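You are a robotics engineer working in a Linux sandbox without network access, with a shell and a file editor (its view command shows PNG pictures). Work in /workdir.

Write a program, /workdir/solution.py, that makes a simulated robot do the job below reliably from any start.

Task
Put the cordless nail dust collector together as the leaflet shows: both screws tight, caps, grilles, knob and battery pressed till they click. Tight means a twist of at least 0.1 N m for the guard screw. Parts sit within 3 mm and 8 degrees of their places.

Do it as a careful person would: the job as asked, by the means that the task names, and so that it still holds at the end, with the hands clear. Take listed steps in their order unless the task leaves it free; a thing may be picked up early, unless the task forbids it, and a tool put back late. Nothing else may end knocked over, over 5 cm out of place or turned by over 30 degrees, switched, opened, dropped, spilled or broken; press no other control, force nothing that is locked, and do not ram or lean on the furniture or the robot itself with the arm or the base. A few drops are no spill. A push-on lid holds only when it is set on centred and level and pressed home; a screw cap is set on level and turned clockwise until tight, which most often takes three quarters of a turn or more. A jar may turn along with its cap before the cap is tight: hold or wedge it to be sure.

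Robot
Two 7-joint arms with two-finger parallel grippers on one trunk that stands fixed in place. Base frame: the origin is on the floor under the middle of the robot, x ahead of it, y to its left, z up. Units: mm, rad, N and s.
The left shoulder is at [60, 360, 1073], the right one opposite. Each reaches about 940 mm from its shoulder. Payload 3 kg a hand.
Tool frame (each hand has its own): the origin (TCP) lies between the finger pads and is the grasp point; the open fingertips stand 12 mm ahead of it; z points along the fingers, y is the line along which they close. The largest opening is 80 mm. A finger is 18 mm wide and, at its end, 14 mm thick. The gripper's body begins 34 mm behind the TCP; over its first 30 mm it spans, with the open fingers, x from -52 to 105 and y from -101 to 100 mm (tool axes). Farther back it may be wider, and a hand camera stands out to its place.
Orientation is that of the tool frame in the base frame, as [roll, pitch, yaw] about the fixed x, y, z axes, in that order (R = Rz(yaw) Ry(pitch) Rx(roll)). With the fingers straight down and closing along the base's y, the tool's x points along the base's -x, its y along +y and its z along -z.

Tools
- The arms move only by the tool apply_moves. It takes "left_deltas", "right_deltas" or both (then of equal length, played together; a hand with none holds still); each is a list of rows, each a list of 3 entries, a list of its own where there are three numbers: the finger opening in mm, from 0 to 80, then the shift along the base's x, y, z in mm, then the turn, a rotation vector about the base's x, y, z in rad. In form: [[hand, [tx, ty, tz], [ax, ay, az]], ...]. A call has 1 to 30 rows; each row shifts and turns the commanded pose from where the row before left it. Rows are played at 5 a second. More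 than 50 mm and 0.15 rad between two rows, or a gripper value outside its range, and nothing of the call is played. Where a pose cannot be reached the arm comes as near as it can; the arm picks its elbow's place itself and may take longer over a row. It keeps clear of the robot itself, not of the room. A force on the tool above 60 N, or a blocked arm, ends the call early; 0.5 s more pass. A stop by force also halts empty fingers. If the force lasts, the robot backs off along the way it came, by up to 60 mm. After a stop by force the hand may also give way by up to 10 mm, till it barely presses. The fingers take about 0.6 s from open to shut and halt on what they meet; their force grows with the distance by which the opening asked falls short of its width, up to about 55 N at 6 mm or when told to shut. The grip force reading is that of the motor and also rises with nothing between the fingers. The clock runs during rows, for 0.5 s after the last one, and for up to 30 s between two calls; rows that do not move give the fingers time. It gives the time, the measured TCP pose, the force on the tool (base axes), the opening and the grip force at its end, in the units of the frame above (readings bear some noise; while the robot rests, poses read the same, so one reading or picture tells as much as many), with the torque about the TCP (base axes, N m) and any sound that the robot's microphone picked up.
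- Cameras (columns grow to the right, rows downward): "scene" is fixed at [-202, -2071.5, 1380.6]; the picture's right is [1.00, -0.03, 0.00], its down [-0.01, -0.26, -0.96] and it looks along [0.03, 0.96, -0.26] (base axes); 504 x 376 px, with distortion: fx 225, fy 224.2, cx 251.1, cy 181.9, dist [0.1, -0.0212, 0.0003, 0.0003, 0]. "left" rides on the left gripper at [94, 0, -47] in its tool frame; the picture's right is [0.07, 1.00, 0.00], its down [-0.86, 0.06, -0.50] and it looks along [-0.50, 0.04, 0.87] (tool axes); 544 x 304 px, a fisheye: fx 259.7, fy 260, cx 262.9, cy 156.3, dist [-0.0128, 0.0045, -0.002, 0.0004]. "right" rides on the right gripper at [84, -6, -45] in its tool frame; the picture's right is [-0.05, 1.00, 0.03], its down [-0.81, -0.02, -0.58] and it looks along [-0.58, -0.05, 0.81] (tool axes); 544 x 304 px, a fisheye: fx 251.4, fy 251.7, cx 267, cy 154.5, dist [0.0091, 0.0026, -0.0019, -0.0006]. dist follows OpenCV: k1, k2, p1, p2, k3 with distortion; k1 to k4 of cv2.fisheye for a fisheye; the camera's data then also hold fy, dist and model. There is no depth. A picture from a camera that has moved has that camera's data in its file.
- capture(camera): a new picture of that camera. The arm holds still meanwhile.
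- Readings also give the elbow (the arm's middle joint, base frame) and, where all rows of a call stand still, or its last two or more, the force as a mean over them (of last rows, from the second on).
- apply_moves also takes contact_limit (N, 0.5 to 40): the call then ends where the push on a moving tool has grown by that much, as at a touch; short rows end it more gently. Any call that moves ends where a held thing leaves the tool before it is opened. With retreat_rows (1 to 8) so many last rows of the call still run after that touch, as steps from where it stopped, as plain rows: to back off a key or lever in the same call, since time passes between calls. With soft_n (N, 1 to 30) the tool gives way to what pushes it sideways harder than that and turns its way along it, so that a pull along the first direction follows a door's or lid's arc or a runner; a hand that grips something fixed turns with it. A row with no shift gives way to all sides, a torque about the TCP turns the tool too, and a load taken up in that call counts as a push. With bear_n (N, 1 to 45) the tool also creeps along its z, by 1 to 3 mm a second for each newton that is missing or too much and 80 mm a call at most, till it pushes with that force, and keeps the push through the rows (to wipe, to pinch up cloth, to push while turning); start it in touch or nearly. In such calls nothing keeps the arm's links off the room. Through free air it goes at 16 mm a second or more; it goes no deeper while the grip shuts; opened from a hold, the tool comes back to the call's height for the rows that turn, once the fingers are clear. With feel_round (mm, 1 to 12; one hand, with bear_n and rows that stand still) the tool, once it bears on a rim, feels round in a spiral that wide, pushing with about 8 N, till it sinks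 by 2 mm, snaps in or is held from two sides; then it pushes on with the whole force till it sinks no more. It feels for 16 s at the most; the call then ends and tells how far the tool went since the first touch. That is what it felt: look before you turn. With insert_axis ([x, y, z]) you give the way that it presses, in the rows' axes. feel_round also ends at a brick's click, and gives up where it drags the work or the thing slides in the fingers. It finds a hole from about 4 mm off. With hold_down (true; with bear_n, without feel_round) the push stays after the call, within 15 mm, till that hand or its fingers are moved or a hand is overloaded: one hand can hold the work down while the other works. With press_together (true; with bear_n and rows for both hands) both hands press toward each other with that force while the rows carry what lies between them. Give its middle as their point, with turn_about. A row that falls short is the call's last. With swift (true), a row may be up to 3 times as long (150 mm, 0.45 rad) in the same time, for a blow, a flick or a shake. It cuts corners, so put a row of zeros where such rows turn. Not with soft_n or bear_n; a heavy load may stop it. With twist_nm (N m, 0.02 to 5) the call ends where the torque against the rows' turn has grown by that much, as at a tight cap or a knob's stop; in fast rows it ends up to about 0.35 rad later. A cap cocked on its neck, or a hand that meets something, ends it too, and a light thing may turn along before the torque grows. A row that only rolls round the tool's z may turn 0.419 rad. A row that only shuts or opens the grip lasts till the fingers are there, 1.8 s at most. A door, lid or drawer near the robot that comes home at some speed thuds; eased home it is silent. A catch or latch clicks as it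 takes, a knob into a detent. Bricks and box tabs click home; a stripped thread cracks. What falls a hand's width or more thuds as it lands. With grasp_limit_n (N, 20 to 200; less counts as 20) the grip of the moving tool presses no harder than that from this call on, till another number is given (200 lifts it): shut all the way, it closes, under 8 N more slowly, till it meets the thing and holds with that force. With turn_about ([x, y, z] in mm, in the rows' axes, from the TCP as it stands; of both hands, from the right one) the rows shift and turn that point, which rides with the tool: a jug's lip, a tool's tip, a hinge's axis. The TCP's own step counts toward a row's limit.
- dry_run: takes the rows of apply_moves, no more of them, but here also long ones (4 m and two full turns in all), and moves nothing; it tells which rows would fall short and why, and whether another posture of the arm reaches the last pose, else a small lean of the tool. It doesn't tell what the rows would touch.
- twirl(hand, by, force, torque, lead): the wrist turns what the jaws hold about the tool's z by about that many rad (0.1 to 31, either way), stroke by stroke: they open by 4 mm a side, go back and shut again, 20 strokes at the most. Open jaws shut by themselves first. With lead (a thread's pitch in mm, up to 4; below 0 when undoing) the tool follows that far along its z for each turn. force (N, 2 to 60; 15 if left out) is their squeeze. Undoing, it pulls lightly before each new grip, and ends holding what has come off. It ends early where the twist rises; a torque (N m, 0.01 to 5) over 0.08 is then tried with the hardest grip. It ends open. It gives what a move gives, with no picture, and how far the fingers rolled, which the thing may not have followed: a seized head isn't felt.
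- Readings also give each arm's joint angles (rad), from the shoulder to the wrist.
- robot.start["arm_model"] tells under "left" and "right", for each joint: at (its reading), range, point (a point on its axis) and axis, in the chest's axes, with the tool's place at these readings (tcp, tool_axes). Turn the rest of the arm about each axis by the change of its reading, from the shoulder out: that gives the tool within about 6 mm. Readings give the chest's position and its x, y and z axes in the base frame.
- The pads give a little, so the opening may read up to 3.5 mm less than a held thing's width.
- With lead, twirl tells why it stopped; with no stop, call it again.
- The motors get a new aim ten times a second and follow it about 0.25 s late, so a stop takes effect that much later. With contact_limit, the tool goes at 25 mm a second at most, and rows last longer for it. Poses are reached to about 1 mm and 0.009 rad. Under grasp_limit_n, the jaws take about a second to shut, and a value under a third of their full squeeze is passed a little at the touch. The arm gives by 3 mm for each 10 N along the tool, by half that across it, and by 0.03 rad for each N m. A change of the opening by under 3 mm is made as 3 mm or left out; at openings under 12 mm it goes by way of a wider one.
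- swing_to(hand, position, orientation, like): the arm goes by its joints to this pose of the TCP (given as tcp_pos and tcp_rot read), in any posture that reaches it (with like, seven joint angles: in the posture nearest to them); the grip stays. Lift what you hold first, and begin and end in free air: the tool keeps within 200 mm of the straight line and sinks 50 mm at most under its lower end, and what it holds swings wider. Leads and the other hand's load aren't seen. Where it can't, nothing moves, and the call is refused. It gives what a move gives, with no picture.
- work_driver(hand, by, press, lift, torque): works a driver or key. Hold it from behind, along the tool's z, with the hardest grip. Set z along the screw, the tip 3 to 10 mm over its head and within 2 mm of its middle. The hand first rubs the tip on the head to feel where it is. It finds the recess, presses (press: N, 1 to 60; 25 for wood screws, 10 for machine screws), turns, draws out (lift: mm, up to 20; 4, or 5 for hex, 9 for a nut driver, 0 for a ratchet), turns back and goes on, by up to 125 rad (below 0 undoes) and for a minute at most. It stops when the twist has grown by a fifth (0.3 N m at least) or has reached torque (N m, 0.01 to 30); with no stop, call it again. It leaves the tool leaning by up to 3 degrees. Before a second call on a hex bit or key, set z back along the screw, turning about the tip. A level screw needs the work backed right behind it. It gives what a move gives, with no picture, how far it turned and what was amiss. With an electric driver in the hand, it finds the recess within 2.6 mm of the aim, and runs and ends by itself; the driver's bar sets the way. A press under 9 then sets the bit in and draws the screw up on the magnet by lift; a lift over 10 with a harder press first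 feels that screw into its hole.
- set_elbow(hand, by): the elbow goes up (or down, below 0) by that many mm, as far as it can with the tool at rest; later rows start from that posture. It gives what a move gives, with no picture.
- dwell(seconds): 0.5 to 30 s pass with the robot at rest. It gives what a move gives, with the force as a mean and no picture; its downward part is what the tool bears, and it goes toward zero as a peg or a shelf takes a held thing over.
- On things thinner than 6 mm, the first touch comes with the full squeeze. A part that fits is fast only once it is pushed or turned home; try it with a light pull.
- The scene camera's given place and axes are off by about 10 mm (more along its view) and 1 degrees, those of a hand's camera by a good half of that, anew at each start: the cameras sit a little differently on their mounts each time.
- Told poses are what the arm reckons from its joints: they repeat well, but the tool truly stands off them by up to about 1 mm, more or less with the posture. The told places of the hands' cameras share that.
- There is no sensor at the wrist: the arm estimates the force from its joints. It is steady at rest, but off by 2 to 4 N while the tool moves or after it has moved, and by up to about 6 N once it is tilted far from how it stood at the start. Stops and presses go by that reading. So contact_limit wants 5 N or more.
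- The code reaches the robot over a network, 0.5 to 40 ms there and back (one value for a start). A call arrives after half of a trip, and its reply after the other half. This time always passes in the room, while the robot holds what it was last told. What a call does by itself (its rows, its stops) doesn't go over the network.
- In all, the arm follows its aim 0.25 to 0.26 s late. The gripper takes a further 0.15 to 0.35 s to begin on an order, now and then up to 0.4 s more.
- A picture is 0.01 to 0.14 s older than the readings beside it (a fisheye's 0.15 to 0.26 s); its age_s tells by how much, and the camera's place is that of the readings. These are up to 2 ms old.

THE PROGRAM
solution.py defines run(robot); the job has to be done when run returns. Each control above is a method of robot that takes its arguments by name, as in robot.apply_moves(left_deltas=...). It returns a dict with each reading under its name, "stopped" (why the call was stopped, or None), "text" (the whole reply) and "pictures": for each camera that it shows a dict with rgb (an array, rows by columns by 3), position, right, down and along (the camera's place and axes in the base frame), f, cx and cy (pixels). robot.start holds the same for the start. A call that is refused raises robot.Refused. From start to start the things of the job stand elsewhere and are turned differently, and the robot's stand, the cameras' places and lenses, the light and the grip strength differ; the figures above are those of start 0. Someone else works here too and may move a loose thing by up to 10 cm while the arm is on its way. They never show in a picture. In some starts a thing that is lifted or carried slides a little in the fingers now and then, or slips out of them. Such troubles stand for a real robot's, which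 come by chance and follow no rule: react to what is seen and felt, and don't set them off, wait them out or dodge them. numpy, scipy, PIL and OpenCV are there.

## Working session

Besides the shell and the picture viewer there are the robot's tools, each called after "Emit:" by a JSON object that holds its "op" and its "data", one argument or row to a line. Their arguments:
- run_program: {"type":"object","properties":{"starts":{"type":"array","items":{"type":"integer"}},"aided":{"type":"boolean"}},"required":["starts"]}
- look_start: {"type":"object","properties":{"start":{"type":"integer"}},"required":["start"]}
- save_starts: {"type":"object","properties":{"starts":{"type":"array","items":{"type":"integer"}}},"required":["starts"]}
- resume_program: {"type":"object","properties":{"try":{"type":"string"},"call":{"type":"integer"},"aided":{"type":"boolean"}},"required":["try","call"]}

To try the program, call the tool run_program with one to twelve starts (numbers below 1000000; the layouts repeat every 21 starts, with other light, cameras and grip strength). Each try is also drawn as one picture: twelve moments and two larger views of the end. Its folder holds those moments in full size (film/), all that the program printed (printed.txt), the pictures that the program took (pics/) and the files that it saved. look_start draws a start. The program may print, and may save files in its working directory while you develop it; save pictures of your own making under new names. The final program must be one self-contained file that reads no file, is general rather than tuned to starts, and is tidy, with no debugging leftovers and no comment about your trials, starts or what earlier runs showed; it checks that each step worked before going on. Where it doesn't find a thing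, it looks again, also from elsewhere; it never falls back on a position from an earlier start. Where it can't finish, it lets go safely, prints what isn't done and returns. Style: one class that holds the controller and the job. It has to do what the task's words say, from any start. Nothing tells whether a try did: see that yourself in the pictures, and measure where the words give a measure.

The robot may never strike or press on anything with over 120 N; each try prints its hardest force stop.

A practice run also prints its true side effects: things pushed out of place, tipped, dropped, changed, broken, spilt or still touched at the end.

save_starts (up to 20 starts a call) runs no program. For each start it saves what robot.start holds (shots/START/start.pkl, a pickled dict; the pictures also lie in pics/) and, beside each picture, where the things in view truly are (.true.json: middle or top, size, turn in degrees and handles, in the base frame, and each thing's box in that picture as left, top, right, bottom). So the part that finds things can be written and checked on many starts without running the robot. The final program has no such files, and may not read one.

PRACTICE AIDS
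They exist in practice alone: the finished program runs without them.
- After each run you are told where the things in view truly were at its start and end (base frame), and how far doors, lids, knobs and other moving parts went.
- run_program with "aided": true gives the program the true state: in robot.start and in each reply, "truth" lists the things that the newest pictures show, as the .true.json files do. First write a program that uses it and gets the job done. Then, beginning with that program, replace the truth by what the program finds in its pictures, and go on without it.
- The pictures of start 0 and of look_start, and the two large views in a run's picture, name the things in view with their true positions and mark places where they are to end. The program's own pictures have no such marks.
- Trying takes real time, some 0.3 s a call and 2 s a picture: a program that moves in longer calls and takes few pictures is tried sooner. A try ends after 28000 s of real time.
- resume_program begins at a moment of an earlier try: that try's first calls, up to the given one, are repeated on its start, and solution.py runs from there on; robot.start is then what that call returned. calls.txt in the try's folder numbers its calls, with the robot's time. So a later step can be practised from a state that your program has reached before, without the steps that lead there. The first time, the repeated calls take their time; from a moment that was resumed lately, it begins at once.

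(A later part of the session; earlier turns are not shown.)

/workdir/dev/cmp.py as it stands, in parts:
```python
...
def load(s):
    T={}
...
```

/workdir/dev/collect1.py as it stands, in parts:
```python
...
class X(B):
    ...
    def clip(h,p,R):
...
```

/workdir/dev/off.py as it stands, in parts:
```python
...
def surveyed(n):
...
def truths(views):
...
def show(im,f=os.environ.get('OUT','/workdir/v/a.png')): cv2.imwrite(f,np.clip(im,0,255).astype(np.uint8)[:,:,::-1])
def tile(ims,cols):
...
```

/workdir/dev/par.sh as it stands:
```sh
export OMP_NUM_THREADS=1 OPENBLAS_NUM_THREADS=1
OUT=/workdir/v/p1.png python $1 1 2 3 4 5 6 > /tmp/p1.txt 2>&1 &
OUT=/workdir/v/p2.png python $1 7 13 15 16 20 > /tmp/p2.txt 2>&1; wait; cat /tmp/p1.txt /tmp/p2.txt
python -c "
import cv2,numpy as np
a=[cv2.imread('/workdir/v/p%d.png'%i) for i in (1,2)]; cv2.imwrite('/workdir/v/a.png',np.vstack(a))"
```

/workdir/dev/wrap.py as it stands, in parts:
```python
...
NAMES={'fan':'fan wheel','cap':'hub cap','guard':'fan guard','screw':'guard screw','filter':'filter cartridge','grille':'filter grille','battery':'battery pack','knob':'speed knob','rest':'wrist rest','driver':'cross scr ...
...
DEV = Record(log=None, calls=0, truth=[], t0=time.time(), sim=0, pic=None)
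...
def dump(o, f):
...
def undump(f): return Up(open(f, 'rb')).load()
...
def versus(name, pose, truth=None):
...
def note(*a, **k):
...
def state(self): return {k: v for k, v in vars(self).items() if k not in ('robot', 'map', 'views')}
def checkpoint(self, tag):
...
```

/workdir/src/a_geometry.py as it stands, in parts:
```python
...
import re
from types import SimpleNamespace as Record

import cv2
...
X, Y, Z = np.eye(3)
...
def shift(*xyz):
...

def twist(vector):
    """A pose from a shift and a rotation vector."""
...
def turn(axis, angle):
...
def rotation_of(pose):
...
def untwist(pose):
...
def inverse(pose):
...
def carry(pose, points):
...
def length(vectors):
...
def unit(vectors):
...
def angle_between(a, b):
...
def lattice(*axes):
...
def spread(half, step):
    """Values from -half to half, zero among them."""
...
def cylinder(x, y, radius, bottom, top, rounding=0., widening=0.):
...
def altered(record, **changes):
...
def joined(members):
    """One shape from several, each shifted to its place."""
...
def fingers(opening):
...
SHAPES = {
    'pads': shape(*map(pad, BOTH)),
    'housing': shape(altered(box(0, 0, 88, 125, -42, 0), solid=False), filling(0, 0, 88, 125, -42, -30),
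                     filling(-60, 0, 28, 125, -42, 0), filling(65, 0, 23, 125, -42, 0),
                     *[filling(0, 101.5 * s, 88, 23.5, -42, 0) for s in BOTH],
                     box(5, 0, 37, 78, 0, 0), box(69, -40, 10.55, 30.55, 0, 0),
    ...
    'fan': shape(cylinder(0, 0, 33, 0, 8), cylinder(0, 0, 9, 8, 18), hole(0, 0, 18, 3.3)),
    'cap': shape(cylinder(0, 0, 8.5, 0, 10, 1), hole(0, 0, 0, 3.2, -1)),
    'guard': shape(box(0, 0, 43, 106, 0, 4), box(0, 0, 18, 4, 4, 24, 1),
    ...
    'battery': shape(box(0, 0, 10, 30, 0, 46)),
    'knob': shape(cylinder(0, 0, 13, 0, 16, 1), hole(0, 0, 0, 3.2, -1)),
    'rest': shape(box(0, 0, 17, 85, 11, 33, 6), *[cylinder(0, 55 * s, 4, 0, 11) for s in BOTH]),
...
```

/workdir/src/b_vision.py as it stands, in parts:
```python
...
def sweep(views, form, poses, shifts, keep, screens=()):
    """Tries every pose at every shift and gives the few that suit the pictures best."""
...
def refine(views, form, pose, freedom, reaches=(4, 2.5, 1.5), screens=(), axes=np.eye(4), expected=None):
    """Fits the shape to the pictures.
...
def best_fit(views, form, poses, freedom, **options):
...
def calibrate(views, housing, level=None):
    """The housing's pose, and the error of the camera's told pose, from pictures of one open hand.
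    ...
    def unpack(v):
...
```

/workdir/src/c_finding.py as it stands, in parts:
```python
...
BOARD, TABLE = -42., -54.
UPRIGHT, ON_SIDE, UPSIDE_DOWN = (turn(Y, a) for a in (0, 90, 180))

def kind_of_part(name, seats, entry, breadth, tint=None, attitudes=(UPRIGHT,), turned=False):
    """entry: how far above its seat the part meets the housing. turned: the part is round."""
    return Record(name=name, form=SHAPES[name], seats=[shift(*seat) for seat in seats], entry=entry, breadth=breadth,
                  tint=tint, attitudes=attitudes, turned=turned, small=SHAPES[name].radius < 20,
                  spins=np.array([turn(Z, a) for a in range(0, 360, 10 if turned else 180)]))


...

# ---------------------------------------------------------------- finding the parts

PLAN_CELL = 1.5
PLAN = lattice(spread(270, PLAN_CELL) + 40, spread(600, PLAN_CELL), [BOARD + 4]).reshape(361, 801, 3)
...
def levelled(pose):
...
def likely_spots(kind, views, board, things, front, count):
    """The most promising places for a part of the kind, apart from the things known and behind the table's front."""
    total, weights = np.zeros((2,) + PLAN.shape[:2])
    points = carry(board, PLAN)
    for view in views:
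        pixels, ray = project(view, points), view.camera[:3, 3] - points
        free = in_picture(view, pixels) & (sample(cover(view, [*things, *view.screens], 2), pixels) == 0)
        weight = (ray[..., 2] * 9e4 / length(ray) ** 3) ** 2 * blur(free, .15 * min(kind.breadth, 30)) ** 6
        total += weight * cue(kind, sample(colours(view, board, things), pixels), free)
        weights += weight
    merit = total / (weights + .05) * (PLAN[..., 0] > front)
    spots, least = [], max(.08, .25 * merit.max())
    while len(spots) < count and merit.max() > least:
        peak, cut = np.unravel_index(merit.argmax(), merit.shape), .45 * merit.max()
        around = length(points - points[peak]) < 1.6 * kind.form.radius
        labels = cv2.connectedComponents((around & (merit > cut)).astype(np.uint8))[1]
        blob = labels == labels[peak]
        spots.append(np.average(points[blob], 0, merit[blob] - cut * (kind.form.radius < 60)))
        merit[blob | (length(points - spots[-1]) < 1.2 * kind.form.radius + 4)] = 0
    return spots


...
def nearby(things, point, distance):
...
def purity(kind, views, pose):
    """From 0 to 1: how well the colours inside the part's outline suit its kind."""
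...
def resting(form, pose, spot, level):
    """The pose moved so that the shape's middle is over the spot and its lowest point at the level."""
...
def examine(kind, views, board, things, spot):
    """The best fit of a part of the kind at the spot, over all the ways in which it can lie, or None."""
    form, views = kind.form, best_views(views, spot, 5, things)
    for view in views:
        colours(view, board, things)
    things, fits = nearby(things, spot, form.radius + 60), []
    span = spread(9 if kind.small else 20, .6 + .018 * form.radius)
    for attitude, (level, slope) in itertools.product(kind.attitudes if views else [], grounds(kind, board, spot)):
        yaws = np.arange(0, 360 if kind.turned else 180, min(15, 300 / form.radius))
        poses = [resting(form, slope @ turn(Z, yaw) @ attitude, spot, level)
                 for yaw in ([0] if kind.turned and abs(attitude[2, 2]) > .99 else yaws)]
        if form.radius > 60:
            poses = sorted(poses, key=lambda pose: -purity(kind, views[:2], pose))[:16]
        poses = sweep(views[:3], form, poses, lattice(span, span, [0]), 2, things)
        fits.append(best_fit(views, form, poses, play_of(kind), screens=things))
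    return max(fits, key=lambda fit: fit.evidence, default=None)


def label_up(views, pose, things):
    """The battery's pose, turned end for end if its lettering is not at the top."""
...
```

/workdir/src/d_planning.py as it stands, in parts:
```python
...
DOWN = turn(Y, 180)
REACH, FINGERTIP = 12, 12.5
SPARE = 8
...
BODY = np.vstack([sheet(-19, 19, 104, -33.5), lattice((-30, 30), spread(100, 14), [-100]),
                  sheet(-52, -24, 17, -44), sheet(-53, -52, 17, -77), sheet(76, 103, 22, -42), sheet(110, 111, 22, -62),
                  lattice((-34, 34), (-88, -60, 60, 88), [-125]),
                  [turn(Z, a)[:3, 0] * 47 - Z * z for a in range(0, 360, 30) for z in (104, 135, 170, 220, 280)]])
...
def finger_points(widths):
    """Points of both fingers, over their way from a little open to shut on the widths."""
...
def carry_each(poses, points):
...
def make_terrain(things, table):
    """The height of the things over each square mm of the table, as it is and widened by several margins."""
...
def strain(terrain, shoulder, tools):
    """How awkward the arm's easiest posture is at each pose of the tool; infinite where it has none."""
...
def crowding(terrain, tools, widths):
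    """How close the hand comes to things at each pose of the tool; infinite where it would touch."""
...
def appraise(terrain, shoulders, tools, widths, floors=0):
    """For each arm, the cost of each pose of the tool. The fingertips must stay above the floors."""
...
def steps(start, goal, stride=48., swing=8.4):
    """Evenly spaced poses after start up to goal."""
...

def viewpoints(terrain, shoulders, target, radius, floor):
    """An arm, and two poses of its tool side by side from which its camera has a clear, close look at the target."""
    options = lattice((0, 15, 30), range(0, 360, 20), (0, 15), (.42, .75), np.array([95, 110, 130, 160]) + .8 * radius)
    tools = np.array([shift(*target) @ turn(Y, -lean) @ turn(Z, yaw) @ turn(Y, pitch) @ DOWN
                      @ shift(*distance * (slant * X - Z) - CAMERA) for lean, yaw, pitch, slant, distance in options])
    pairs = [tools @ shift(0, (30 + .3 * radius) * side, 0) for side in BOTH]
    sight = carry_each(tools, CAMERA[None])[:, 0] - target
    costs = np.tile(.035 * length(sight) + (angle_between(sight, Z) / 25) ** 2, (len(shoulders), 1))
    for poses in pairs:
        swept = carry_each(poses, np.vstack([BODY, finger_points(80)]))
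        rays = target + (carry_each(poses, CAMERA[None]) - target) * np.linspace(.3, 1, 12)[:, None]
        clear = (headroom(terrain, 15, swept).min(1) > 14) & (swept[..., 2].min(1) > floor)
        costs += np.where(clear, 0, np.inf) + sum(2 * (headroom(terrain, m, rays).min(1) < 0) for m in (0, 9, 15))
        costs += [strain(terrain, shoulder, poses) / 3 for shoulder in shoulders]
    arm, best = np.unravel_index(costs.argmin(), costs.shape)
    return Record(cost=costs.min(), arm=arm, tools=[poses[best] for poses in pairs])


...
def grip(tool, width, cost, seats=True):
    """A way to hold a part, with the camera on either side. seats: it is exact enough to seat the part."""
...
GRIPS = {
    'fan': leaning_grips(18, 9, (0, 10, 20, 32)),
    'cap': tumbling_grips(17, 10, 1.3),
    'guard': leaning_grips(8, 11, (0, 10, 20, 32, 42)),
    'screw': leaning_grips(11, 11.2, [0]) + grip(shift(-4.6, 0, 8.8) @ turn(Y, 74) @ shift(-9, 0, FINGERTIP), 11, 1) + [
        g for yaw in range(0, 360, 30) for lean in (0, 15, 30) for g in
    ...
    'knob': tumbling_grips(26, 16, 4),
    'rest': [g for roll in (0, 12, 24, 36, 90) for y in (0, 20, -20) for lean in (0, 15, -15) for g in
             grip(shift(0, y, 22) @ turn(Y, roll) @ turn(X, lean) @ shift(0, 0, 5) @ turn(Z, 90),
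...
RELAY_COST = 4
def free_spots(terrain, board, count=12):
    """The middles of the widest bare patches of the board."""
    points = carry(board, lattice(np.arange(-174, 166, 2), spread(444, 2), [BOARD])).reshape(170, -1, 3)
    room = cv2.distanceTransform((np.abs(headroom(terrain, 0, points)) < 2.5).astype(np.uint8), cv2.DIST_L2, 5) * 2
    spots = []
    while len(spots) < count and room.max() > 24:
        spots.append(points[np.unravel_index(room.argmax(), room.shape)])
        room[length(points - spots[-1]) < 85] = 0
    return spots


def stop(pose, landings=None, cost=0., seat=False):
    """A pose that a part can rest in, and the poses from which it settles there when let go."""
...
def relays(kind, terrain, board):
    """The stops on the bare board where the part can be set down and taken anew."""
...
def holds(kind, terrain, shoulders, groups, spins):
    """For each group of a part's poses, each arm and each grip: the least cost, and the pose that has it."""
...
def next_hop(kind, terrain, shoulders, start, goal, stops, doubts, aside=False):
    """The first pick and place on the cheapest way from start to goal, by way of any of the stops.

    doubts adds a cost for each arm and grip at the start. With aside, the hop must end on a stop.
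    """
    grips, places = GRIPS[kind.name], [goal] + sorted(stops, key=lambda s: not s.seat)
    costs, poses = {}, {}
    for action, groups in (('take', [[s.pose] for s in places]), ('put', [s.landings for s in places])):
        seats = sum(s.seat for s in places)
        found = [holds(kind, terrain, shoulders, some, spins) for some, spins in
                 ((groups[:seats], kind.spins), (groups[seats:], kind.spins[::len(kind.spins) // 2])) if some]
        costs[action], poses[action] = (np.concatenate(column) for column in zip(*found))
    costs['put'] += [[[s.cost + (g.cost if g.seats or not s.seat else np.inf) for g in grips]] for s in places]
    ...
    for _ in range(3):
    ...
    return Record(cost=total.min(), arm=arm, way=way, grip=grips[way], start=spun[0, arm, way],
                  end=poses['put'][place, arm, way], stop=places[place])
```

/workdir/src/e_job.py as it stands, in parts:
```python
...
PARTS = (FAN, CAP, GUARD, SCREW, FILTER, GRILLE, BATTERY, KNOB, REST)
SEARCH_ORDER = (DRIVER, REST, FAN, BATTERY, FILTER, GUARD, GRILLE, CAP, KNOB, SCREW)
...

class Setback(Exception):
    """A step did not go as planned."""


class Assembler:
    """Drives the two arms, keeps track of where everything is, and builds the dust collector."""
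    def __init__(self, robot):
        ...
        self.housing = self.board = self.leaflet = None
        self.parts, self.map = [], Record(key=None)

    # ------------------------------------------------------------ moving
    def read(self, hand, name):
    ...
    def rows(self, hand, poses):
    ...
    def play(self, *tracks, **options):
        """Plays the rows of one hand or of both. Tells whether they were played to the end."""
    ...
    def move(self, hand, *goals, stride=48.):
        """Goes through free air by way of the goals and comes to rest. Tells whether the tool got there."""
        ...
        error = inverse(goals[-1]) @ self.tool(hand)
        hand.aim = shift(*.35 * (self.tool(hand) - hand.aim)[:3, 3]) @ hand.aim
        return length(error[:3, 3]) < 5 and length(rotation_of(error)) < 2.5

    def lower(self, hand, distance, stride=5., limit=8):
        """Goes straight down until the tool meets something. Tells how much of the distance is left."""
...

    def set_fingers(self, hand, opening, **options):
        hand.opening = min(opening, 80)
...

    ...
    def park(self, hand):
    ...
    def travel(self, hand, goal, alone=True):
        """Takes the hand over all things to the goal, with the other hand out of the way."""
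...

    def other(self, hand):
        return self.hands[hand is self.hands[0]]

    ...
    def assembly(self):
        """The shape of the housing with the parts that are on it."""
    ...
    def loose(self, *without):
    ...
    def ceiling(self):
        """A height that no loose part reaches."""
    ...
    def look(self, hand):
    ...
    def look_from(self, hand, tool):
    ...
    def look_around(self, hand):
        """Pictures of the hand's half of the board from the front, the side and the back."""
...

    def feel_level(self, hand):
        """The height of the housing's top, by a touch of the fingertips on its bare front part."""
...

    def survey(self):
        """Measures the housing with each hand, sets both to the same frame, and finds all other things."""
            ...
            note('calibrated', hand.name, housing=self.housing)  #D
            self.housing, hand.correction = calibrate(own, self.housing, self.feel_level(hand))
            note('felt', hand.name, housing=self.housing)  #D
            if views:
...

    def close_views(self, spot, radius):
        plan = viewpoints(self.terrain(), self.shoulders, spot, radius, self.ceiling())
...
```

```bash
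cd /workdir && python3 - <<'E'
p='src/a_geometry.py'; s=open(p).read()
s=s.replace("cylinder(0, 0, 8.5, 0, 10, 1)","cylinder(0, 0, 8.35, 0, 10, .7)").replace("cylinder(0, 0, 13, 0, 16, 1)","cylinder(0, 0, 13, 0, 16, 1.3)"); open(p,'w').write(s)

p='src/c_finding.py'; s=open(p).read()
i,j=s.index("def kind_of_part"),s.index("\n\n# ---------------------------------------------------------------- finding")
s=s[:i]+'''def kind_of_part(name, seats, entry, breadth, tint=None, attitudes=(UPRIGHT,), turned=False, clicks=False):
    """entry: how far above its seat the part begins to fit. tint: its hue and saturation. turned: it is round."""
    form = SHAPES[name]
    return Record(name=name, form=form, seats=[shift(*seat) for seat in seats], entry=entry, breadth=breadth, tint=tint,
                  attitudes=attitudes, turned=turned, clicks=clicks, small=form.radius < 20, height=form.hull[:, 2].max(),
                  spins=np.array([turn(Z, a) for a in range(0, 360, 10 if turned else 180)]))


ANY_WAY_UP = (UPRIGHT, ON_SIDE, UPSIDE_DOWN)
FAN = kind_of_part('fan', [(5, -41, -30), (5, 41, -30)], 24, 60, (-150, .45), turned=True)
CAP = kind_of_part('cap', [(5, -41, -11.5), (5, 41, -11.5)], 5.5, 17, (-2, .8), ANY_WAY_UP, turned=True, clicks=True)
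GUARD = kind_of_part('guard', [(5, 0, 0)], 7, 86)
SCREW = kind_of_part('screw', [(5, 94, 0), (5, -94, 0)], 4, 11, None, [turn(Y, 74)], turned=True)
FILTER = kind_of_part('filter', [(5, 41, 4), (5, -41, 4)], 6, 50, (41, .22))
GRILLE = kind_of_part('grille', [(5, 41, 17), (5, -41, 17)], 7, 50, clicks=True)
BATTERY = kind_of_part('battery', [(69, -40, -24)], 24, 40, (135, .25), (UPRIGHT, ON_SIDE), clicks=True)
KNOB = kind_of_part('knob', [(69, 70, 1.7)], 9.5, 26, None, ANY_WAY_UP, turned=True, clicks=True)
REST = kind_of_part('rest', [(-66, 0, -11)], 11, 34, (-15, .25), [turn(Y, a) for a in (0, 37, -37, 90, -90)])
DRIVER = kind_of_part('driver', [], 0, 26, (28, .6), [ON_SIDE], turned=True)
'''+s[j:]
s=s.replace('''    points = carry(board, PLAN)
''','''    points = carry(board, PLAN)
    things = [(form, pose) for form, pose in things if kind.small or form is not SHAPES['blocks']]
''').replace("< 1.2 * kind.form.radius + 4)]","< min(1.2 * kind.form.radius + 4, 2 * kind.breadth))]")
s=s.replace('''over all the ways in which it can lie, or None."""''','''over all the ways in which it can lie."""''')
s=s.replace('''    return max(fits, key=lambda fit: fit.evidence, default=None)
''','''    fits = [fit for fit in fits if purity(kind, views[:3], fit.pose) > (.12 if kind is DRIVER else .3)]
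    return max(fits, key=lambda fit: fit.evidence, default=Record(pose=shift(*spot), share=0, evidence=-np.inf))


def settled(kind, pose, board):
    """The pose set exactly on the board or the table, if it nearly rests there."""
    ups = np.array([(attitude @ spin)[2, :3] for attitude in kind.attitudes for spin in kind.spins]) @ pose[:3, :3].T
    up = ups[ups[:, 2].argmax()]
    upright = turn(unit(np.cross(up, Z)), angle_between(up, Z)) @ pose
    for level in (BOARD, TABLE):
        exact = resting(kind.form, upright, carry(pose, kind.form.middle), board[2, 3] + level)
        if length(carry(exact, kind.form.hull) - carry(pose, kind.form.hull)).max() < 3.5 + kind.form.radius / 80:
            return exact
    return pose
''')
open(p,'w').write(s)

p='src/d_planning.py'; s=open(p).read()
s=s.replace('''def viewpoints(terrain, shoulders, target, radius, floor):
    """An arm, and two poses of its tool side by side from which its camera has a clear, close look at the target."""''','''def viewpoints(terrain, shoulders, target, radius, floor, ridge):
    """An arm, and two poses of its tool side by side from which its camera has a clear, close look at the target.

    Where the direction of a ridge is given, they stand well to either side of it.
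    """''')
s=s.replace("(30 + .3 * radius) * side","(27 + .3 * radius + 50 * length(ridge)) * side").replace('''    costs = np.tile(.035 * length(sight) + (angle_between(sight, Z) / 25) ** 2, (len(shoulders), 1))''','''    costs = np.tile(.035 * length(sight) + (angle_between(sight, Z) / 25) ** 2 + 6 * (tools[:, :3, 1] @ ridge) ** 2,
                    (len(shoulders), 1))''')
s=s.replace('''    arm, best = np.unravel_index(costs.argmin(), costs.shape)
    return Record(cost=costs.min(), arm=arm, tools=[poses[best] for poses in pairs])
''','''    return cheapest(costs, np.stack(pairs, 1))


def pressing(terrain, shoulders, point, aims):
    """An arm, and a pose of its tool that sets the shut fingertips on the point."""
    options = lattice((0, 8, 16, 26), range(0, 360, 15))
    tools = np.array([shift(*point) @ turn(Z, yaw) @ turn(Y, side * lean) @ shift(-8.5 * side * (lean > 0), 0, REACH) @ DOWN
                      for side in BOTH for lean, yaw in options])
    effort = [length(tools[:, :3, 3] - aim[:3, 3]) / 300 + angle_between(tools[:, :3, 0], aim[:3, 0]) / 120 for aim in aims]
    return cheapest(appraise(terrain, shoulders, tools, np.zeros(len(tools))) + effort + np.tile(options[:, 0], 2) / 8, tools)


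def pushing(terrain, shoulder, board, block, way):
    """A pose of the tool that sets the shut fingers beside a block of the board, to push it that way along x."""
    low, high = block.hull.min(0), block.hull.max(0)
    options = lattice((5, 8, 11), spread((high - low)[1] / 2 - 6, 6), range(0, 360, 90))
    sideways = options[:, 2] % 180 > 0
    tools = np.array([board @ shift((low if way > 0 else high)[0] - way * (gap + 9.5 + 11 * thick), (low + high)[1] / 2 + y,
                                    BOARD + FINGERTIP + 2.5) @ turn(Z, yaw) @ DOWN for (gap, y, yaw), thick in zip(options, sideways)])
    return cheapest(appraise(terrain, [shoulder], tools, np.zeros(len(tools))) + np.abs(options) @ (.1, .02, 0) + sideways, tools)


def onlooking(terrain, shoulder, target, busy):
    """Two poses from which a hand watches the target from different sides while the other hand is busy above it."""
    tools = np.array([shift(*target) @ turn(Z, yaw) @ shift(-85, 0, 110) @ turn(Y, -38) @ DOWN for yaw in range(0, 360, 10)])
    points = np.vstack([BODY, finger_points(80)[::5]])
    gaps = np.array([cdist(swept, carry(busy, points)).min() for swept in carry_each(tools, points)])
    costs = appraise(terrain, [shoulder], tools, np.full(len(tools), 80))[0] + np.where(gaps > 45, 100 / gaps, np.inf)
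    costs += angle_between(tools[:, :2, 2], (target - shoulder)[:2] - 400 * np.sign(shoulder[1]) * Y[:2]) ** 2 / 2000
    pairs = np.array([(first, (first + apart) % 36) for first in range(36) for apart in (7, 5, 3)])
    return cheapest((costs[pairs].sum(1) + np.tile((0, 1, 5), 36))[None], tools[pairs])
''')
s=s.replace('''def viewpoints(''','''def cheapest(costs, choices):
    arm, best = np.unravel_index(costs.argmin(), costs.shape)
    return Record(cost=costs.min(), arm=arm, choice=choices[best])


def viewpoints(''')
s=s.replace('''    spots = []
    while len(spots) < count and room.max() > 24:''','''    room[130:, 130:-130] = 0
    spots = []
    while len(spots) < count and room.max() > 24:''').replace('''"""The middles of the widest bare patches of the board."""''','''"""The middles of the widest bare patches of the board, except behind the housing."""''')
s=s.replace("stop=places[place])\n","stop=places[place])\n"+'''

def driver_stroke(terrain, shoulder, head, held):
    """The poses of the screwdriver, its tip on a screw's head, along the easiest third of a clockwise turn."""
    poses = head @ DRIVER.spins[::-1]
    tools = poses @ inverse(held)
    costs = appraise(terrain, [shoulder], tools, np.full(36, 33))[0]
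    costs += (angle_between(tools[:, :2, 2], (head[:3, 3] - shoulder)[:2]) / 60) ** 2
    strokes = (np.arange(36)[:, None] + np.arange(13)) % 36
    return cheapest(costs[strokes].mean(1)[None], poses[strokes])
''')
s=s.replace("(0, 12, 24, 36, 90)","(0, 12, 24, 37, 90)")
open(p,'w').write(s)

p='src/e_job.py'; s=open(p).read()
s=s.replace("        self.parts, self.map = [], Record(key=None)\n","        self.parts, self.done, self.map = [], [], Record(key=None)\n        self.drawn, self.doubts = 0, {}\n")
i,j=s.index("    def lower("),s.index("    def set_fingers")
s=s[:i]+'''    def lower(self, hand, distance, stride=5., limit=8, up=Z):
        """Goes straight down until the tool meets something. Tells how much of the distance is left."""
        goal = shift(*-distance * up) @ hand.aim
        if not self.play((hand, self.rows(hand, steps(hand.aim, goal, stride))), contact_limit=limit):
            hand.aim = shift(*up * (up @ (hand.aim - goal)[:3, 3])) @ goal
        return up @ (self.tool(hand) - goal)[:3, 3]

    def lift(self, hand, distance, up=Z):
        self.play((hand, self.rows(hand, steps(hand.aim, shift(*distance * up) @ hand.aim, 12))))

    def press(self, hand, force, deepest, ease=True):
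        """Pushes down until the force is reached, something clicks or the tool is at the deepest height.

        The arm bends toward its shoulder under the load, so the push is aimed a little outward.
        Tells the lowest height that the tool reached.
        """
        outward = unit((hand.aim[:3, 3] - hand.shoulder) * (1, 1, 0))
        begun, heard, push = hand.aim, len(self.sounds), np.zeros(3)
        while push[2] < force - 2 and len(self.sounds) == heard and self.tool(hand)[2, 3] > deepest and (begun - hand.aim)[2, 3] < 70:
            step = np.clip((force - push[2]) / 3, 1, 4) * (.19 * outward - Z) + np.clip(push * (.12, .12, 0), -1, 1)
            if not self.play((hand, self.rows(hand, [shift(*step) @ hand.aim]))):
                break
            push = self.read(hand, 'ft_force') - hand.unloaded
        reached = self.tool(hand)[2, 3]
        if ease:
            self.play((hand, self.rows(hand, steps(hand.aim, shift(0, 0, reached - begun[2, 3]) @ begun, 10))))
        return reached

'''+s[j:]
s=s.replace('''        hand.aim = shift(*.35 * (self.tool(hand) - hand.aim)[:3, 3]) @ hand.aim
''','''        hand.aim = hand.aim @ twist(.35 * untwist(inverse(hand.aim) @ self.tool(hand)))
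        hand.unloaded = self.read(hand, 'ft_force')
''')
i,j=s.index("    def feel_level("),s.index("    def survey(")
s=s[:i]+'''    def touch(self, point, hands, leeway=5):
        """Sets the shut fingertips of one of the hands down on the point. Tells that hand, and the height that it feels."""
        plan = pressing(self.terrain(), [h.shoulder for h in hands], point, [h.aim for h in hands])
        hand = hands[self.feasible(plan).arm]
        hand.opening = 0
        self.travel(hand, shift(0, 0, leeway + 15) @ plan.choice)
        if self.lower(hand, leeway + 12) < 2:
            self.lower(hand, 9, stride=1.2, limit=6)
        return hand, point[2] + (self.tool(hand) - plan.choice)[2, 3]

'''+s[j:]
s=s.replace('''            self.housing, hand.correction = calibrate(own, self.housing, self.feel_level(hand))
''','''            level = self.touch(carry(self.housing, (-62, 90 * hand.side, 0)), [hand])[1]
            felt = abs(level - self.housing[2, 3]) < 4
            self.housing, hand.correction = calibrate(own, self.housing, level if felt else None)
''')
s=s.replace('''    def other(self''','''    @staticmethod
    def feasible(plan):
        if not np.isfinite(plan.cost):
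            raise Setback('no hand can get at it')
        return plan

    def other(self''')
s=s[:s.index("    def close_views(")]+'''    def find_housing_again(self, views, screens=(), span=0):
        """Follows the housing, which stands loose on the board. Tells its pose as these views show it."""
        form, poses = self.assembly(), [self.housing]
        if span:
            poses = sweep(views, form, [self.housing @ turn(Z, a) for a in spread(span / 3, 1)],
                          lattice(spread(span, 1.5), spread(span, 1.5), [0]), 2, screens)
        fit = best_fit(views, form, poses, (3, 3, .4, .05, .05, 1), screens=screens)
        note('housing', span, fit.share, untwist(inverse(self.housing) @ fit.pose))  #D
        if fit.share < .38:
            if span:
                raise Setback('the housing is not where it was')
            return self.find_housing_again(views, screens, 30)
        self.housing = shift(0, 0, (self.board - fit.pose)[2, 3]) @ levelled(fit.pose)
        return fit.pose

    def look_again(self):
        """Looks over the whole board and finds everything anew."""
        views = [view for hand in sorted(self.hands, key=lambda hand: hand.aim[2, 3]) for view in self.look_around(hand)]
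        self.find_housing_again(views[1:4] + views[6:9], span=45)
        poses = sweep(views, SHAPES['blocks'], [self.board @ turn(Z, a) for a in spread(2, .5)], lattice(spread(20, 1), spread(8, 1), [0]), 2)
        self.board = levelled(best_fit(views, SHAPES['board'], poses, (3, 3, .001, .001, .001, 1), screens=self.things()[:1]).pose)
        note('board', board=self.board)  #D
        self.take_stock(views)

    def inspect(self, kind, spot, part=None):
        """The best fit of a part of the kind at the spot, seen from near."""
        ridge = part.pose[:3, 1] if part and kind is REST else np.zeros(3)
        plan = self.feasible(viewpoints(self.terrain(), self.shoulders, spot, kind.form.radius, self.ceiling(), ridge))
        views = [self.look_from(self.hands[plan.arm], tool) for tool in plan.choice]
        fit = examine(kind, views, self.board, self.things(part), spot)
        if kind is BATTERY:
            fit.pose = label_up(views, fit.pose, self.things(part))
        note('inspect', fit.share, **{kind.name: fit.pose})  #D
        return fit

    def find(self, kind, views):
        """The pose of a part of the kind that is not yet known, or None."""
        things, front = self.things(), min(self.drawn - 215, -172)
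        spots = likely_spots(kind, views, self.board, things, front, 6 if kind.small else 2)
        if not kind.form.shiny:
            fits = sorted(((examine(kind, views, self.board, things, spot), spot) for spot in spots), key=lambda f: -f[0].evidence)
            note('find', kind, *[f.share for f, _ in fits], *[versus(kind.name, f.pose, sum((v.truth for v in views), [])) for f, _ in fits[:1]])  #D
            if fits and fits[0][0].share > SURE:
                return fits[0][0].pose
            spots = [spot for _, spot in fits[:3]]
        best = Record(pose=None, share=LIKELY)
        for spot in spots:
            if best.share < SURE:
                with suppress(Setback):
                    best = max(best, self.inspect(kind, spot), key=lambda fit: fit.share)
        return best.pose

    def take_stock(self, views):
        self.parts = [part for part in self.parts if part.fitted]
        for kind in SEARCH_ORDER:
            for _ in range(max(len(kind.seats), 1) - sum(part.kind is kind for part in self.parts)):
                pose = self.find(kind, views)
                if pose is None:
                    break
                self.parts.append(Record(kind=kind, pose=settled(kind, pose, self.board), fitted=None))

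    def locate(self, part):
        fit = self.inspect(part.kind, middle_of(part), part)
        if fit.share < LIKELY:
            raise Setback('it is no longer there')
        part.pose = settled(part.kind, fit.pose, self.board)

    def see_load(self, hand, views):
        """Measures how the part sits between the fingers."""
        part, form = hand.load, hand.load.kind.form
        views = [altered(v, camera=inverse(v.tool) @ v.camera, screens=[(v.screens[0][0], np.eye(4))]) for v in views]
        fit = refine(views, form, part.held, (2, .5, .5, 1, 3, 1))
        if fit.extent > 20 and fit.share < .6:
            poses = sweep(views, form, [turn(Y, a) @ part.held for a in spread(24, 4)], lattice(spread(10, .6), [0], spread(10, .6)), 3)
            slid = best_fit(views, form, poses, (2, .5, 2, 1, 3, 1))
            note('  slid?', fit.share, slid.share, untwist(slid.pose @ inverse(part.held)))  #D
            fit = slid if slid.share > max(fit.share + .15, LIKELY) and slid.evidence > fit.evidence else fit
        note('held', fit.share, int(fit.extent), carry(fit.pose, form.middle) - carry(part.held, form.middle), rotation_of(fit.pose @ inverse(part.held)), **{part.kind.name: self.tool(hand) @ fit.pose})  #D
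        if fit.share > .25:
            part.held = fit.pose

    # ------------------------------------------------------------ picking and placing

    def pick(self, part, hand, grip, pose):
        """Takes the part, which lies at the pose, with the grip."""
        tool, form = pose @ grip.tool, part.kind.form
        up = unit(Z - tool[:3, 1] * tool[2, 1])
        hand.opening = min(grip.width + SPARE, 80)
        self.travel(hand, shift(*32 * up) @ tool)
        there = refine([self.look(hand)], form, pose, (2, 2, .5, .5, .5, 2), screens=nearby(self.things(part), pose[:3, 3], 150))
        note('pick', part, hand, tool, there.share, int(there.extent), (there.pose - pose)[:3, 3], **{part.kind.name: pose})  #D
        if there.extent > 25 and there.share < .2:
            raise Setback('it is no longer there')
        if self.lower(hand, 32, up=up) > 3.5:
            self.lift(hand, 25, up)
            raise Setback('the fingers met something')
        self.set_fingers(hand, 0, grasp_limit_n=200)
        if abs(self.read(hand, 'width') + 1 - grip.width) > (3 if grip.seats else 6):
            self.let_go(hand)
            raise Setback('the grip missed')
        part.held = twist(untwist(inverse(self.tool(hand)) @ tool) * (1, 0, 1, 0, 1, 0)) @ inverse(grip.tool)
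        hand.load, part.pose = part, pose
        self.lift(hand, 24)

    def let_go(self, hand):
        hand.load = None
        self.set_fingers(hand, max(self.read(hand, 'width') + SPARE, 16))
        self.lift(hand, 24)

    def set_down(self, hand, landing, pose):
        """Lowers the load to its landing and lets it go, so that it comes to rest at the pose."""
        self.travel(hand, shift(0, 0, 28) @ landing @ inverse(hand.load.held))
        if self.lower(hand, 24) > 3 or self.lower(hand, 4.5, stride=1.5, limit=6) > 7:
            self.lift(hand, 20)
            raise Setback('the spot is taken')
        hand.load.pose = pose
        self.let_go(hand)

    def plan(self, part, goal, aside=False, avoid=None, without=None):
        """The next hop of the part on its way to the goal."""
        kind, terrain = part.kind, self.terrain(part, without)
        doubts = self.doubts.setdefault(kind.name, np.zeros((2, len(GRIPS[kind.name]))))
        hop = next_hop(kind, terrain, self.shoulders, part.pose, goal, [], doubts, aside)
        if hop.cost > RELAY_COST + 3:
            stops = [s for s in relays(kind, terrain, self.board)
                     if avoid is None or length(carry(s.pose, kind.form.hull) - avoid).min() > 70]
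            hop = next_hop(kind, terrain, self.shoulders, part.pose, goal, stops, doubts, aside)
        note('plan', part, hop.cost, self.hands[hop.arm], hop.way, 'direct' if hop.stop is goal else carry(inverse(self.board), hop.end[:3, 3]).round(), hop.start @ hop.grip.tool, hop.end @ hop.grip.tool)  #D
        return hop

    def goal(self, kind, seat):
        """Where the fingers take a part. They cannot follow a grille down beside the guard's tab."""
        return stop(self.housing @ seat @ shift(0, 0, 3 * (kind is GRILLE)), seat=True)

    def make_hop(self, part, hop):
        hand = self.hands[hop.arm]
        self.doubts[part.kind.name][hop.arm, hop.way] += 1
        self.pick(part, hand, hop.grip, hop.start)
        if hop.stop.seat:
            self.insert(hand, levelled(inverse(self.housing) @ hop.end))
        else:
            self.set_down(hand, hop.end, hop.stop.pose)
        self.doubts[part.kind.name][hop.arm, hop.way] -= 1

    def set_aside(self, part, avoid):
        """Moves a part to a free spot of the board, away from the point to avoid."""
        self.locate(part)
        self.make_hop(part, self.feasible(self.plan(part, self.goal(part.kind, part.kind.seats[0]), True, avoid)))

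    def clear_for(self, planner, point, part=None):
        """The planner's plan; a part near the point that rules it out is first set aside."""
        plan = planner(None)
        if not np.isfinite(plan.cost):
            others = [other for other in self.loose(part) if other.kind is not DRIVER]
            others = sorted(others, key=lambda other: length(carry(other.pose, other.kind.form.hull) - point).min())[:3]
            for other in ([other for other in others if np.isfinite(planner(other).cost)] or others)[:1]:
                self.set_aside(other, point)
                plan = planner(None)
        return self.feasible(plan)

    # ------------------------------------------------------------ putting parts in

    def insert(self, hand, seat):
        """Sets the load into its seat, which is given in the housing's frame, and lets it go."""
        part, kind = hand.load, hand.load.kind
        self.sounds.clear()

        def tool_at(housing, height):
            return housing @ shift(0, 0, height) @ seat @ inverse(part.held)

        entry = kind.entry + (kind.seats[0] - seat)[2, 3]
        for attempt in range(3):
            self.travel(hand, tool_at(self.housing, entry + 30))
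            views = [self.look(hand)]
            self.see_load(hand, views)
            housing = self.find_housing_again(views, [(kind.form, views[0].tool @ part.held)])
            if not np.isfinite(crowding(self.terrain(), tool_at(housing, 4)[None], self.read(hand, 'width')[None] - 4)):
                raise Setback('it has slid in the fingers')
            self.move(hand, tool_at(housing, entry + 6), stride=12)
            views.append(self.look(hand))
            self.see_load(hand, views)
            for view in views:
                view.screens.append((kind.form, view.tool @ part.held))
            housing = self.find_housing_again(views)
            self.move(hand, tool_at(housing, entry + 3))
            bottom = tool_at(housing, 0)[2, 3]
            self.lower(hand, entry + 4, stride=2, limit=7)
            note('lowered', self.tool(hand)[2, 3] - bottom, 'of', entry)  #D
            if self.tool(hand)[2, 3] - bottom > entry - 2.5:
                self.play((hand, self.rows(hand, [hand.aim] * 3)), bear_n=12, feel_round=3, insert_axis=[0, 0, -1])
                note('felt round', self.tool(hand)[2, 3] - bottom)  #D
            if kind not in (FAN, GUARD, SCREW) and not self.sounds:
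                self.press(hand, 16, bottom - 1)
            if self.tool(hand)[2, 3] - bottom < entry - 2.5:
                return self.let_go(hand)
            self.lift(hand, 12)
        raise Setback('it does not go in')

    def check_seat(self, part, hand):
        """Makes sure by sight that the part is in its seat."""
        form, pose = part.kind.form, self.housing @ part.seat
        others = joined([(SHAPES['housing'], np.zeros(3))] + [(p.kind.form, p.seat[:3, 3]) for p in self.parts if p.fitted and p is not part])
        fit = refine([self.look(hand)], form, pose, (2, 2, .5, 2, 2, 2), screens=[(others, self.housing)])
        note('seated', fit.share, int(fit.extent), untwist(inverse(pose) @ fit.pose), **{part.kind.name: pose})  #D

    def press_home(self, part):
        """Presses the part down from above and feels whether it is home."""
        kind, top = part.kind, carry(self.housing @ part.seat, part.kind.height * Z)
        hand, level = self.touch(top, self.hands, kind.entry)
        needs_click = kind.clicks and self.sounds[-1:] not in (['snap'], ['click'])
        if needs_click or kind in (FILTER, REST) or level > top[2] + 1.5:
            above_tip = self.tool(hand)[2, 3] - level
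            level = self.press(hand, 54 if needs_click else 30, top[2] + above_tip - 5) - above_tip
        note('pressed', level - top[2], self.sounds)  #D
        hand.opening = 0
        self.move(hand, shift(0, 0, 30) @ hand.aim)
        self.check_seat(part, hand)
        if not -4.5 < level - top[2] < 2:
            if not 0 < level - top[2] < kind.entry - 2:
                part.fitted = None
            raise Setback('it is not in its seat')
        if kind.clicks and self.sounds[-1:] not in (['snap'], ['click']):
            raise Setback('it has not clicked')

    def mount(self, kind, number):
        """Fetches a part of the kind and makes it fast in the seat of that number."""
        seat = kind.seats[number - 1]
        part = next((part for part in self.parts if part.kind is kind and part.fitted == number), None)
        if part is None:
            parts = [part for part in self.loose() if part.kind is kind]
            if not parts:
                raise Setback('it is nowhere to be seen')
            part = min(parts, key=lambda part: len(parts) > 1 and min(self.plan(part, self.goal(kind, seat)).cost, 40)
                       - part.pose[1, 3] * np.sign(seat[1, 3]) / 200)
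        for _ in range(5):
            if not part.fitted:
                self.locate(part)
                hop = self.clear_for(lambda other: self.plan(part, self.goal(kind, seat), without=other), middle_of(part), part)
                self.make_hop(part, hop)
                part.fitted, part.seat = number if hop.stop.seat else None, seat
        if not part.fitted:
            raise Setback('it does not come to lie the right way')
        return self.run_down(part) if kind is SCREW else self.press_home(part)

    # ------------------------------------------------------------ the screws

    def roll(self, hand, rows, sink=0.):
        """Rolls the wrist clockwise by so many rows, sinking by so much in each."""
        step = shift(0, 0, sink) @ turn(Z, np.sign(rows) * ROLL_STEP)
        self.play((hand, self.rows(hand, [hand.aim @ np.linalg.matrix_power(step, k + 1) for k in range(abs(rows))])))

    def run_down(self, screw):
        """Turns the screw down with the fingers until its head lies on the guard."""
        for attempt in range(3):
            point = carry(self.housing, (*screw.seat[:2, 3], SCREW.height))
            hand = min(self.hands, key=lambda hand: length(point - hand.shoulder))
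            proud = self.touch(point - THREAD * Z, [hand], 10)[1] - (point[2] - THREAD) if attempt else THREAD - 1
            note('proud', proud)  #D
            if proud < -2.5 or proud > THREAD + 2:
                screw.fitted = None
                raise Setback('it is not in its hole')
            if proud < 1:
                return
            away = point - hand.shoulder
            yaw = np.degrees(np.arctan2(away[1], away[0])) - 45 * hand.side + 6 * ROLL_STEP
            hand.opening = 20
            self.travel(hand, shift(*point + (proud - THREAD + 9.3 + 16) * Z) @ turn(Z, yaw) @ DOWN)
            if self.lower(hand, 16, stride=3, limit=6) > 2:
                self.lift(hand, 20)
                raise Setback('the fingers met something')
            screw.seat = shift(*screw.seat[:2, 3], -THREAD)
            for _ in range(int(proud / PITCH * 360 / (12 * ROLL_STEP)) + 2):
                self.set_fingers(hand, 0, grasp_limit_n=20 if proud > 0 else 200)
                if abs(self.read(hand, 'width') - 10) > 2.5:
                    break
                sink = PITCH * ROLL_STEP / 360 * (proud > .4)
                self.roll(hand, 12, sink)
                proud -= PITCH * 12 * ROLL_STEP / 360
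                self.set_fingers(hand, 17)
                self.roll(hand, -12)
            self.let_go(hand)
        raise Setback('it does not turn down')

    def aim_driver(self, hand, screw):
        """Brings the screwdriver's tip over the screw while the other hand watches. Tells the stroke to make."""
        driver, watcher = hand.load, self.other(hand)
        head = screw.seat @ shift(0, 0, SCREW.height)
        stroke = self.feasible(driver_stroke(self.terrain(), hand.shoulder, self.housing @ head, driver.held)).choice
        stroke = inverse(self.housing) @ stroke
        self.travel(hand, self.housing @ shift(0, 0, 22) @ stroke[6 + 4 * hand.side] @ inverse(driver.held))
        views, watcher.opening = [], 80
        for tool in self.feasible(onlooking(self.terrain(), watcher.shoulder, (self.housing @ head)[:3, 3], hand.aim)).choice:
            if not views:
                self.travel(watcher, tool @ shift(0, 0, -120), alone=False)
            self.move(watcher, tool)
            views.append(self.look(watcher))
        self.move(watcher, watcher.aim @ shift(0, 0, -120))
        self.park(watcher)
        tool = self.tool(hand)
        poses = sweep(views, DRIVER.form, [tool @ turn(X, a) @ turn(Y, b) @ driver.held for a in spread(3, 3) for b in spread(9, 3)],
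                      lattice(spread(8, .8), spread(8, .8), spread(6, 2)), 3)
        fit = best_fit(views, DRIVER.form, poses, (5, 5, 3, 3, 3, .1))
        note('tip', fit.share, (fit.pose - tool @ driver.held)[:3, 3], rotation_of(fit.pose @ inverse(tool @ driver.held)), driver=fit.pose)  #D
        if fit.share < .3:
            raise Setback('the screwdriver has slid in the fingers')
        driver.held = inverse(tool) @ fit.pose
        return self.find_housing_again(views) @ stroke

    def take_driver(self):
        driver = next((part for part in self.loose() if part.kind is DRIVER), None)
        if driver is None:
            raise Setback('the screwdriver is nowhere to be seen')
        self.locate(driver)

        def planner(other):
            costs, poses = holds(DRIVER, self.terrain(driver, other), self.shoulders, [[driver.pose]], DRIVER.spins)
            costs = costs[0] + [grip.cost for grip in GRIPS['driver']]
            return cheapest(costs, list(zip(GRIPS['driver'], poses[0, costs.min(1).argmin()])))

        plan = self.clear_for(planner, carry(driver.pose, 170 * Z), driver)
        self.pick(driver, self.hands[plan.arm], *plan.choice)
        return self.hands[plan.arm]

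    # ------------------------------------------------------------ bringing the work within reach

    def slide_board(self, distance):
        """Pushes the board away from the robot, or toward it, by its two blocks."""
        blocks, way = SHAPES['blocks'].solids[::-1], np.sign(distance)
        tools = [self.clear_for(lambda other: pushing(self.terrain(other), hand.shoulder, self.board, block, way),
                                carry(self.board, block.hull.mean(0))).choice for hand, block in zip(self.hands, blocks)]
        for hand, tool in zip(self.hands, tools):
            hand.opening = 0
            self.travel(hand, shift(0, 0, 40) @ tool, alone=hand is self.hands[0])
            if self.lower(hand, 40) > 3:
                raise Setback('the fingers met something')
        slide = shift(*self.board[:3, 0] * (distance + 8 * way))
        self.play(*[(hand, self.rows(hand, steps(hand.aim, slide @ hand.aim, 4.01))) for hand in self.hands], contact_limit=30)
        gone = np.mean([self.board[:3, 0] @ (self.tool(hand) - tool)[:3, 3] for hand, tool in zip(self.hands, tools)])
        gone = way * max(abs(gone) - 7, 0)
        slide = shift(*self.board[:3, 0] * gone)
        self.board, self.housing, self.drawn = slide @ self.board, slide @ self.housing, self.drawn - gone
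        for part in self.loose():
            part.pose = slide @ part.pose
        for step in (-5 * way * self.board[:3, 0], 50 * Z):
            self.play(*[(hand, self.rows(hand, steps(hand.aim, shift(*step) @ hand.aim, 15))) for hand in self.hands])
        note('slid', gone)  #D
        if abs(gone - distance) > 12:
            raise Setback('the board does not slide')

    def pick_costs(self, part, terrain, shoulders):
        costs = holds(part.kind, terrain, shoulders, [[part.pose]], part.kind.spins)[0][0]
        return (costs + [grip.cost for grip in GRIPS[part.kind.name]]).min(1)

    def before_board(self, distance):
        """The parts that the board would push along the table if it were drawn nearer by the distance."""
        hulls = [(part, carry(inverse(self.board) @ part.pose, part.kind.form.hull)) for part in self.loose()]
        return [part for part, hull in hulls if distance and part.kind is not DRIVER and
                ((hull[:, 0] < -168) & (hull[:, 0] > -185 - distance) & (hull[:, 2] < BOARD - 5)).any()]

    def draw_board(self):
        """Draws the board nearer if parts or seats lie at the end of the arms' reach."""
        missing = [kind.name for kind in PARTS if sum(part.kind is kind for part in self.parts) < len(kind.seats)]
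        if missing:
            raise Setback(f'a {missing[0]} is nowhere to be seen')
        distances = np.array([d for d in (0, 30, 50, 70, 90) if d + self.drawn < 95])
        shoulders = [shoulder + d * self.board[:3, 0] for d in distances for shoulder in self.shoulders]
        costs = distances / 30 + 6 * (distances > 0) + [4 * len(self.before_board(d)) for d in distances]
        for part in self.loose():
            if length((middle_of(part) - self.shoulders)[:, :2]).min() > 730:
                costs += np.minimum(self.pick_costs(part, self.terrain(part), shoulders), 40).reshape(-1, 2).min(1)
        for seat in SCREW.seats + KNOB.seats + BATTERY.seats:
            tool = self.housing @ shift(*seat[:2, 3], 30) @ DOWN
            efforts = np.reshape([strain(self.terrain(), shoulder, tool[None]) for shoulder in shoulders], (-1, 2)).min(1)
            costs += np.minimum(efforts, 5 if seat[0, 3] > 50 else 40)
        distance = distances[costs.argmin()]
        note('draw', distance, costs, *self.before_board(distance))  #D
        if distance:
            for part in self.before_board(distance):
                self.set_aside(part, carry(self.board, (-90, 310, BOARD)))
            self.slide_board(-distance)
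            self.look_again()

    def free_hemmed_parts(self):
        """Moves parts away from the housing that the parts put in before them would keep the hand from."""
        for part in self.loose():
            if part.kind in PARTS[3:] and (np.abs(carry(inverse(self.housing), middle_of(part))[:2]) < (200, 230)).all():
                earlier = [(kind.form, self.housing @ seat) for kind in PARTS[:PARTS.index(part.kind)] for seat in kind.seats]
                fixed = self.things(*self.parts) + [(SHAPES['board'], self.board)]
                now, later = (self.pick_costs(part, make_terrain(things, self.board[2, 3] + TABLE), self.shoulders).min()
                              for things in (fixed, fixed + earlier))
                note('hemmed?', part, now, later)  #D
                if later > now + 6:
                    self.set_aside(part, middle_of(part))
'''
s=s.replace('''

class Setback''','''SURE, LIKELY = .52, .4
THREAD, PITCH, ROLL_STEP = 7, 1, 23.5


def middle_of(part):
    return carry(part.pose, part.kind.form.middle)


class Setback''')
open(p,'w').write(s)
p='src/a_geometry.py'; s=open(p).read()
s=s.replace("from types import SimpleNamespace as Record\n","from contextlib import suppress\nfrom types import SimpleNamespace as Record\n"); open(p,'w').write(s)
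E
cat > src/f_run.py <<'E'

    # ------------------------------------------------------------ the job

    def empty_hands(self):
        """Puts whatever a hand holds back where it was taken, or else on a free spot."""
        for hand in self.hands:
            if hand.load and self.read(hand, 'width') < 4:
                hand.load = None
            if hand.load:
                part = hand.load
                spots = [middle_of(part)] + free_spots(self.terrain(), self.board, 4)
                for spot in spots:
                    pose = shift(*(spot - spots[0])[:2], 0) @ part.pose
                    with suppress(Setback):
                        if hand.load:
                            self.set_down(hand, pose, pose)
            if hand.load:
                self.lower(hand, 200)
                self.let_go(hand)

    def persist(self, step, *arguments):
        """Does a step; after a setback, takes a new look at everything and tries again."""
        for attempt in range(ATTEMPTS):
            try:
                if attempt:
                    self.empty_hands()
                    self.look_again()
                return step(*arguments)
            except (Setback, self.robot.Refused) as setback:
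                note('SETBACK', setback)  #D
                reason = setback
        raise Setback(reason)

    def work(self):
        tasks = [('draw the board nearer', self.draw_board), ('make room', self.free_hemmed_parts)]
        for kind in PARTS:
            tasks += [(f'fit {kind.name} {number + 1}', self.mount, kind, number + 1) for number in range(len(kind.seats))]
            tasks += [('tighten the screws', self.tighten)] * (kind is SCREW)
        try:
            if not self.parts:
                self.take_stock(self.survey())
            for name, *step in tasks:
                if name not in self.done:
                    checkpoint(self, name)  #D
                    self.persist(*step)
                    self.done.append(name)
        except Setback as setback:
            print(f'Stopped because {setback}. Not done:', ', '.join(name for name, *_ in tasks if name not in self.done))
        checkpoint(self, 'end')  #D
        self.empty_hands()
        if self.drawn > 15:
            self.persist(lambda: self.slide_board(self.drawn))
        for hand in self.hands:
            self.park(hand)


def run(robot):
    Assembler(robot).work()
E
sed -i 's/^SURE, LIKELY = .52, .4/SURE, LIKELY = .52, .4\nATTEMPTS = 4/' src/e_job.py
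cat > dev/t23.py <<'E'
"""offline: take_stock on survey views, then dry planning of the whole job"""
exec(open('/workdir/dev/off.py').read())
import io
SC=undump('dev/screws.pk')
for n in map(int,sys.argv[1:]):
    d,V,a=surveyed(n); a.drawn=0; a.doubts={}; a.done=[]; DEV.log=io.StringIO(); T=truths(V); t0=time.time(); out=[]
    def inspect(kind,spot,part=None):
        out.append('?'+kind.name[:3])
        for m,c,z,vs,t,st in SC:
            if m==n and kind is SCREW and length((c-spot)[:2])<12: out[-1]+='+'; f=examine(SCREW,[unpack(v) for v in vs],a.board,a.things(),spot); f.share=max(f.share,.6); return f
        return Record(share=0,pose=None)
    a.inspect=inspect; a.take_stock(V)
    for p in a.parts:
        t=min([t for t in T if t['name']==NAMES[p.kind.name]],key=lambda t:length(middle_of(p)-t['centre']))
        if length(middle_of(p)-t['centre'])>5: out.append('BAD '+versus(p.kind.name,p.pose,T))
    print(n,len(a.parts),'%.0fs'%(time.time()-t0),*out); dump(state(a),'dev/stock%d.pk'%n)
    if os.environ.get('V'): print(DEV.log.getvalue())
show(tile([],1))
E
bash dev/par.sh dev/t23.py
```

```text
1 15 23s ?scr+ ?scr ?scr+
2 15 21s ?scr+ ?scr+
3 14 21s ?res ?res ?scr+ ?scr+
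4 15 21s ?scr+ ?scr+
5 14 19s ?res ?res ?scr+ ?scr+
6 15 20s ?scr+ ?scr+
7 15 22s ?scr+ ?scr+
13 15 18s ?scr+ ?scr+ BAD rest@[697. 156. 751.] err[ 47.53 -22.57  -1.57] t0/0
15 15 24s ?scr+ ?scr+
16 15 21s ?scr ?scr+ ?scr ?scr+
20 15 19s ?scr+ ?scr ?scr+
```

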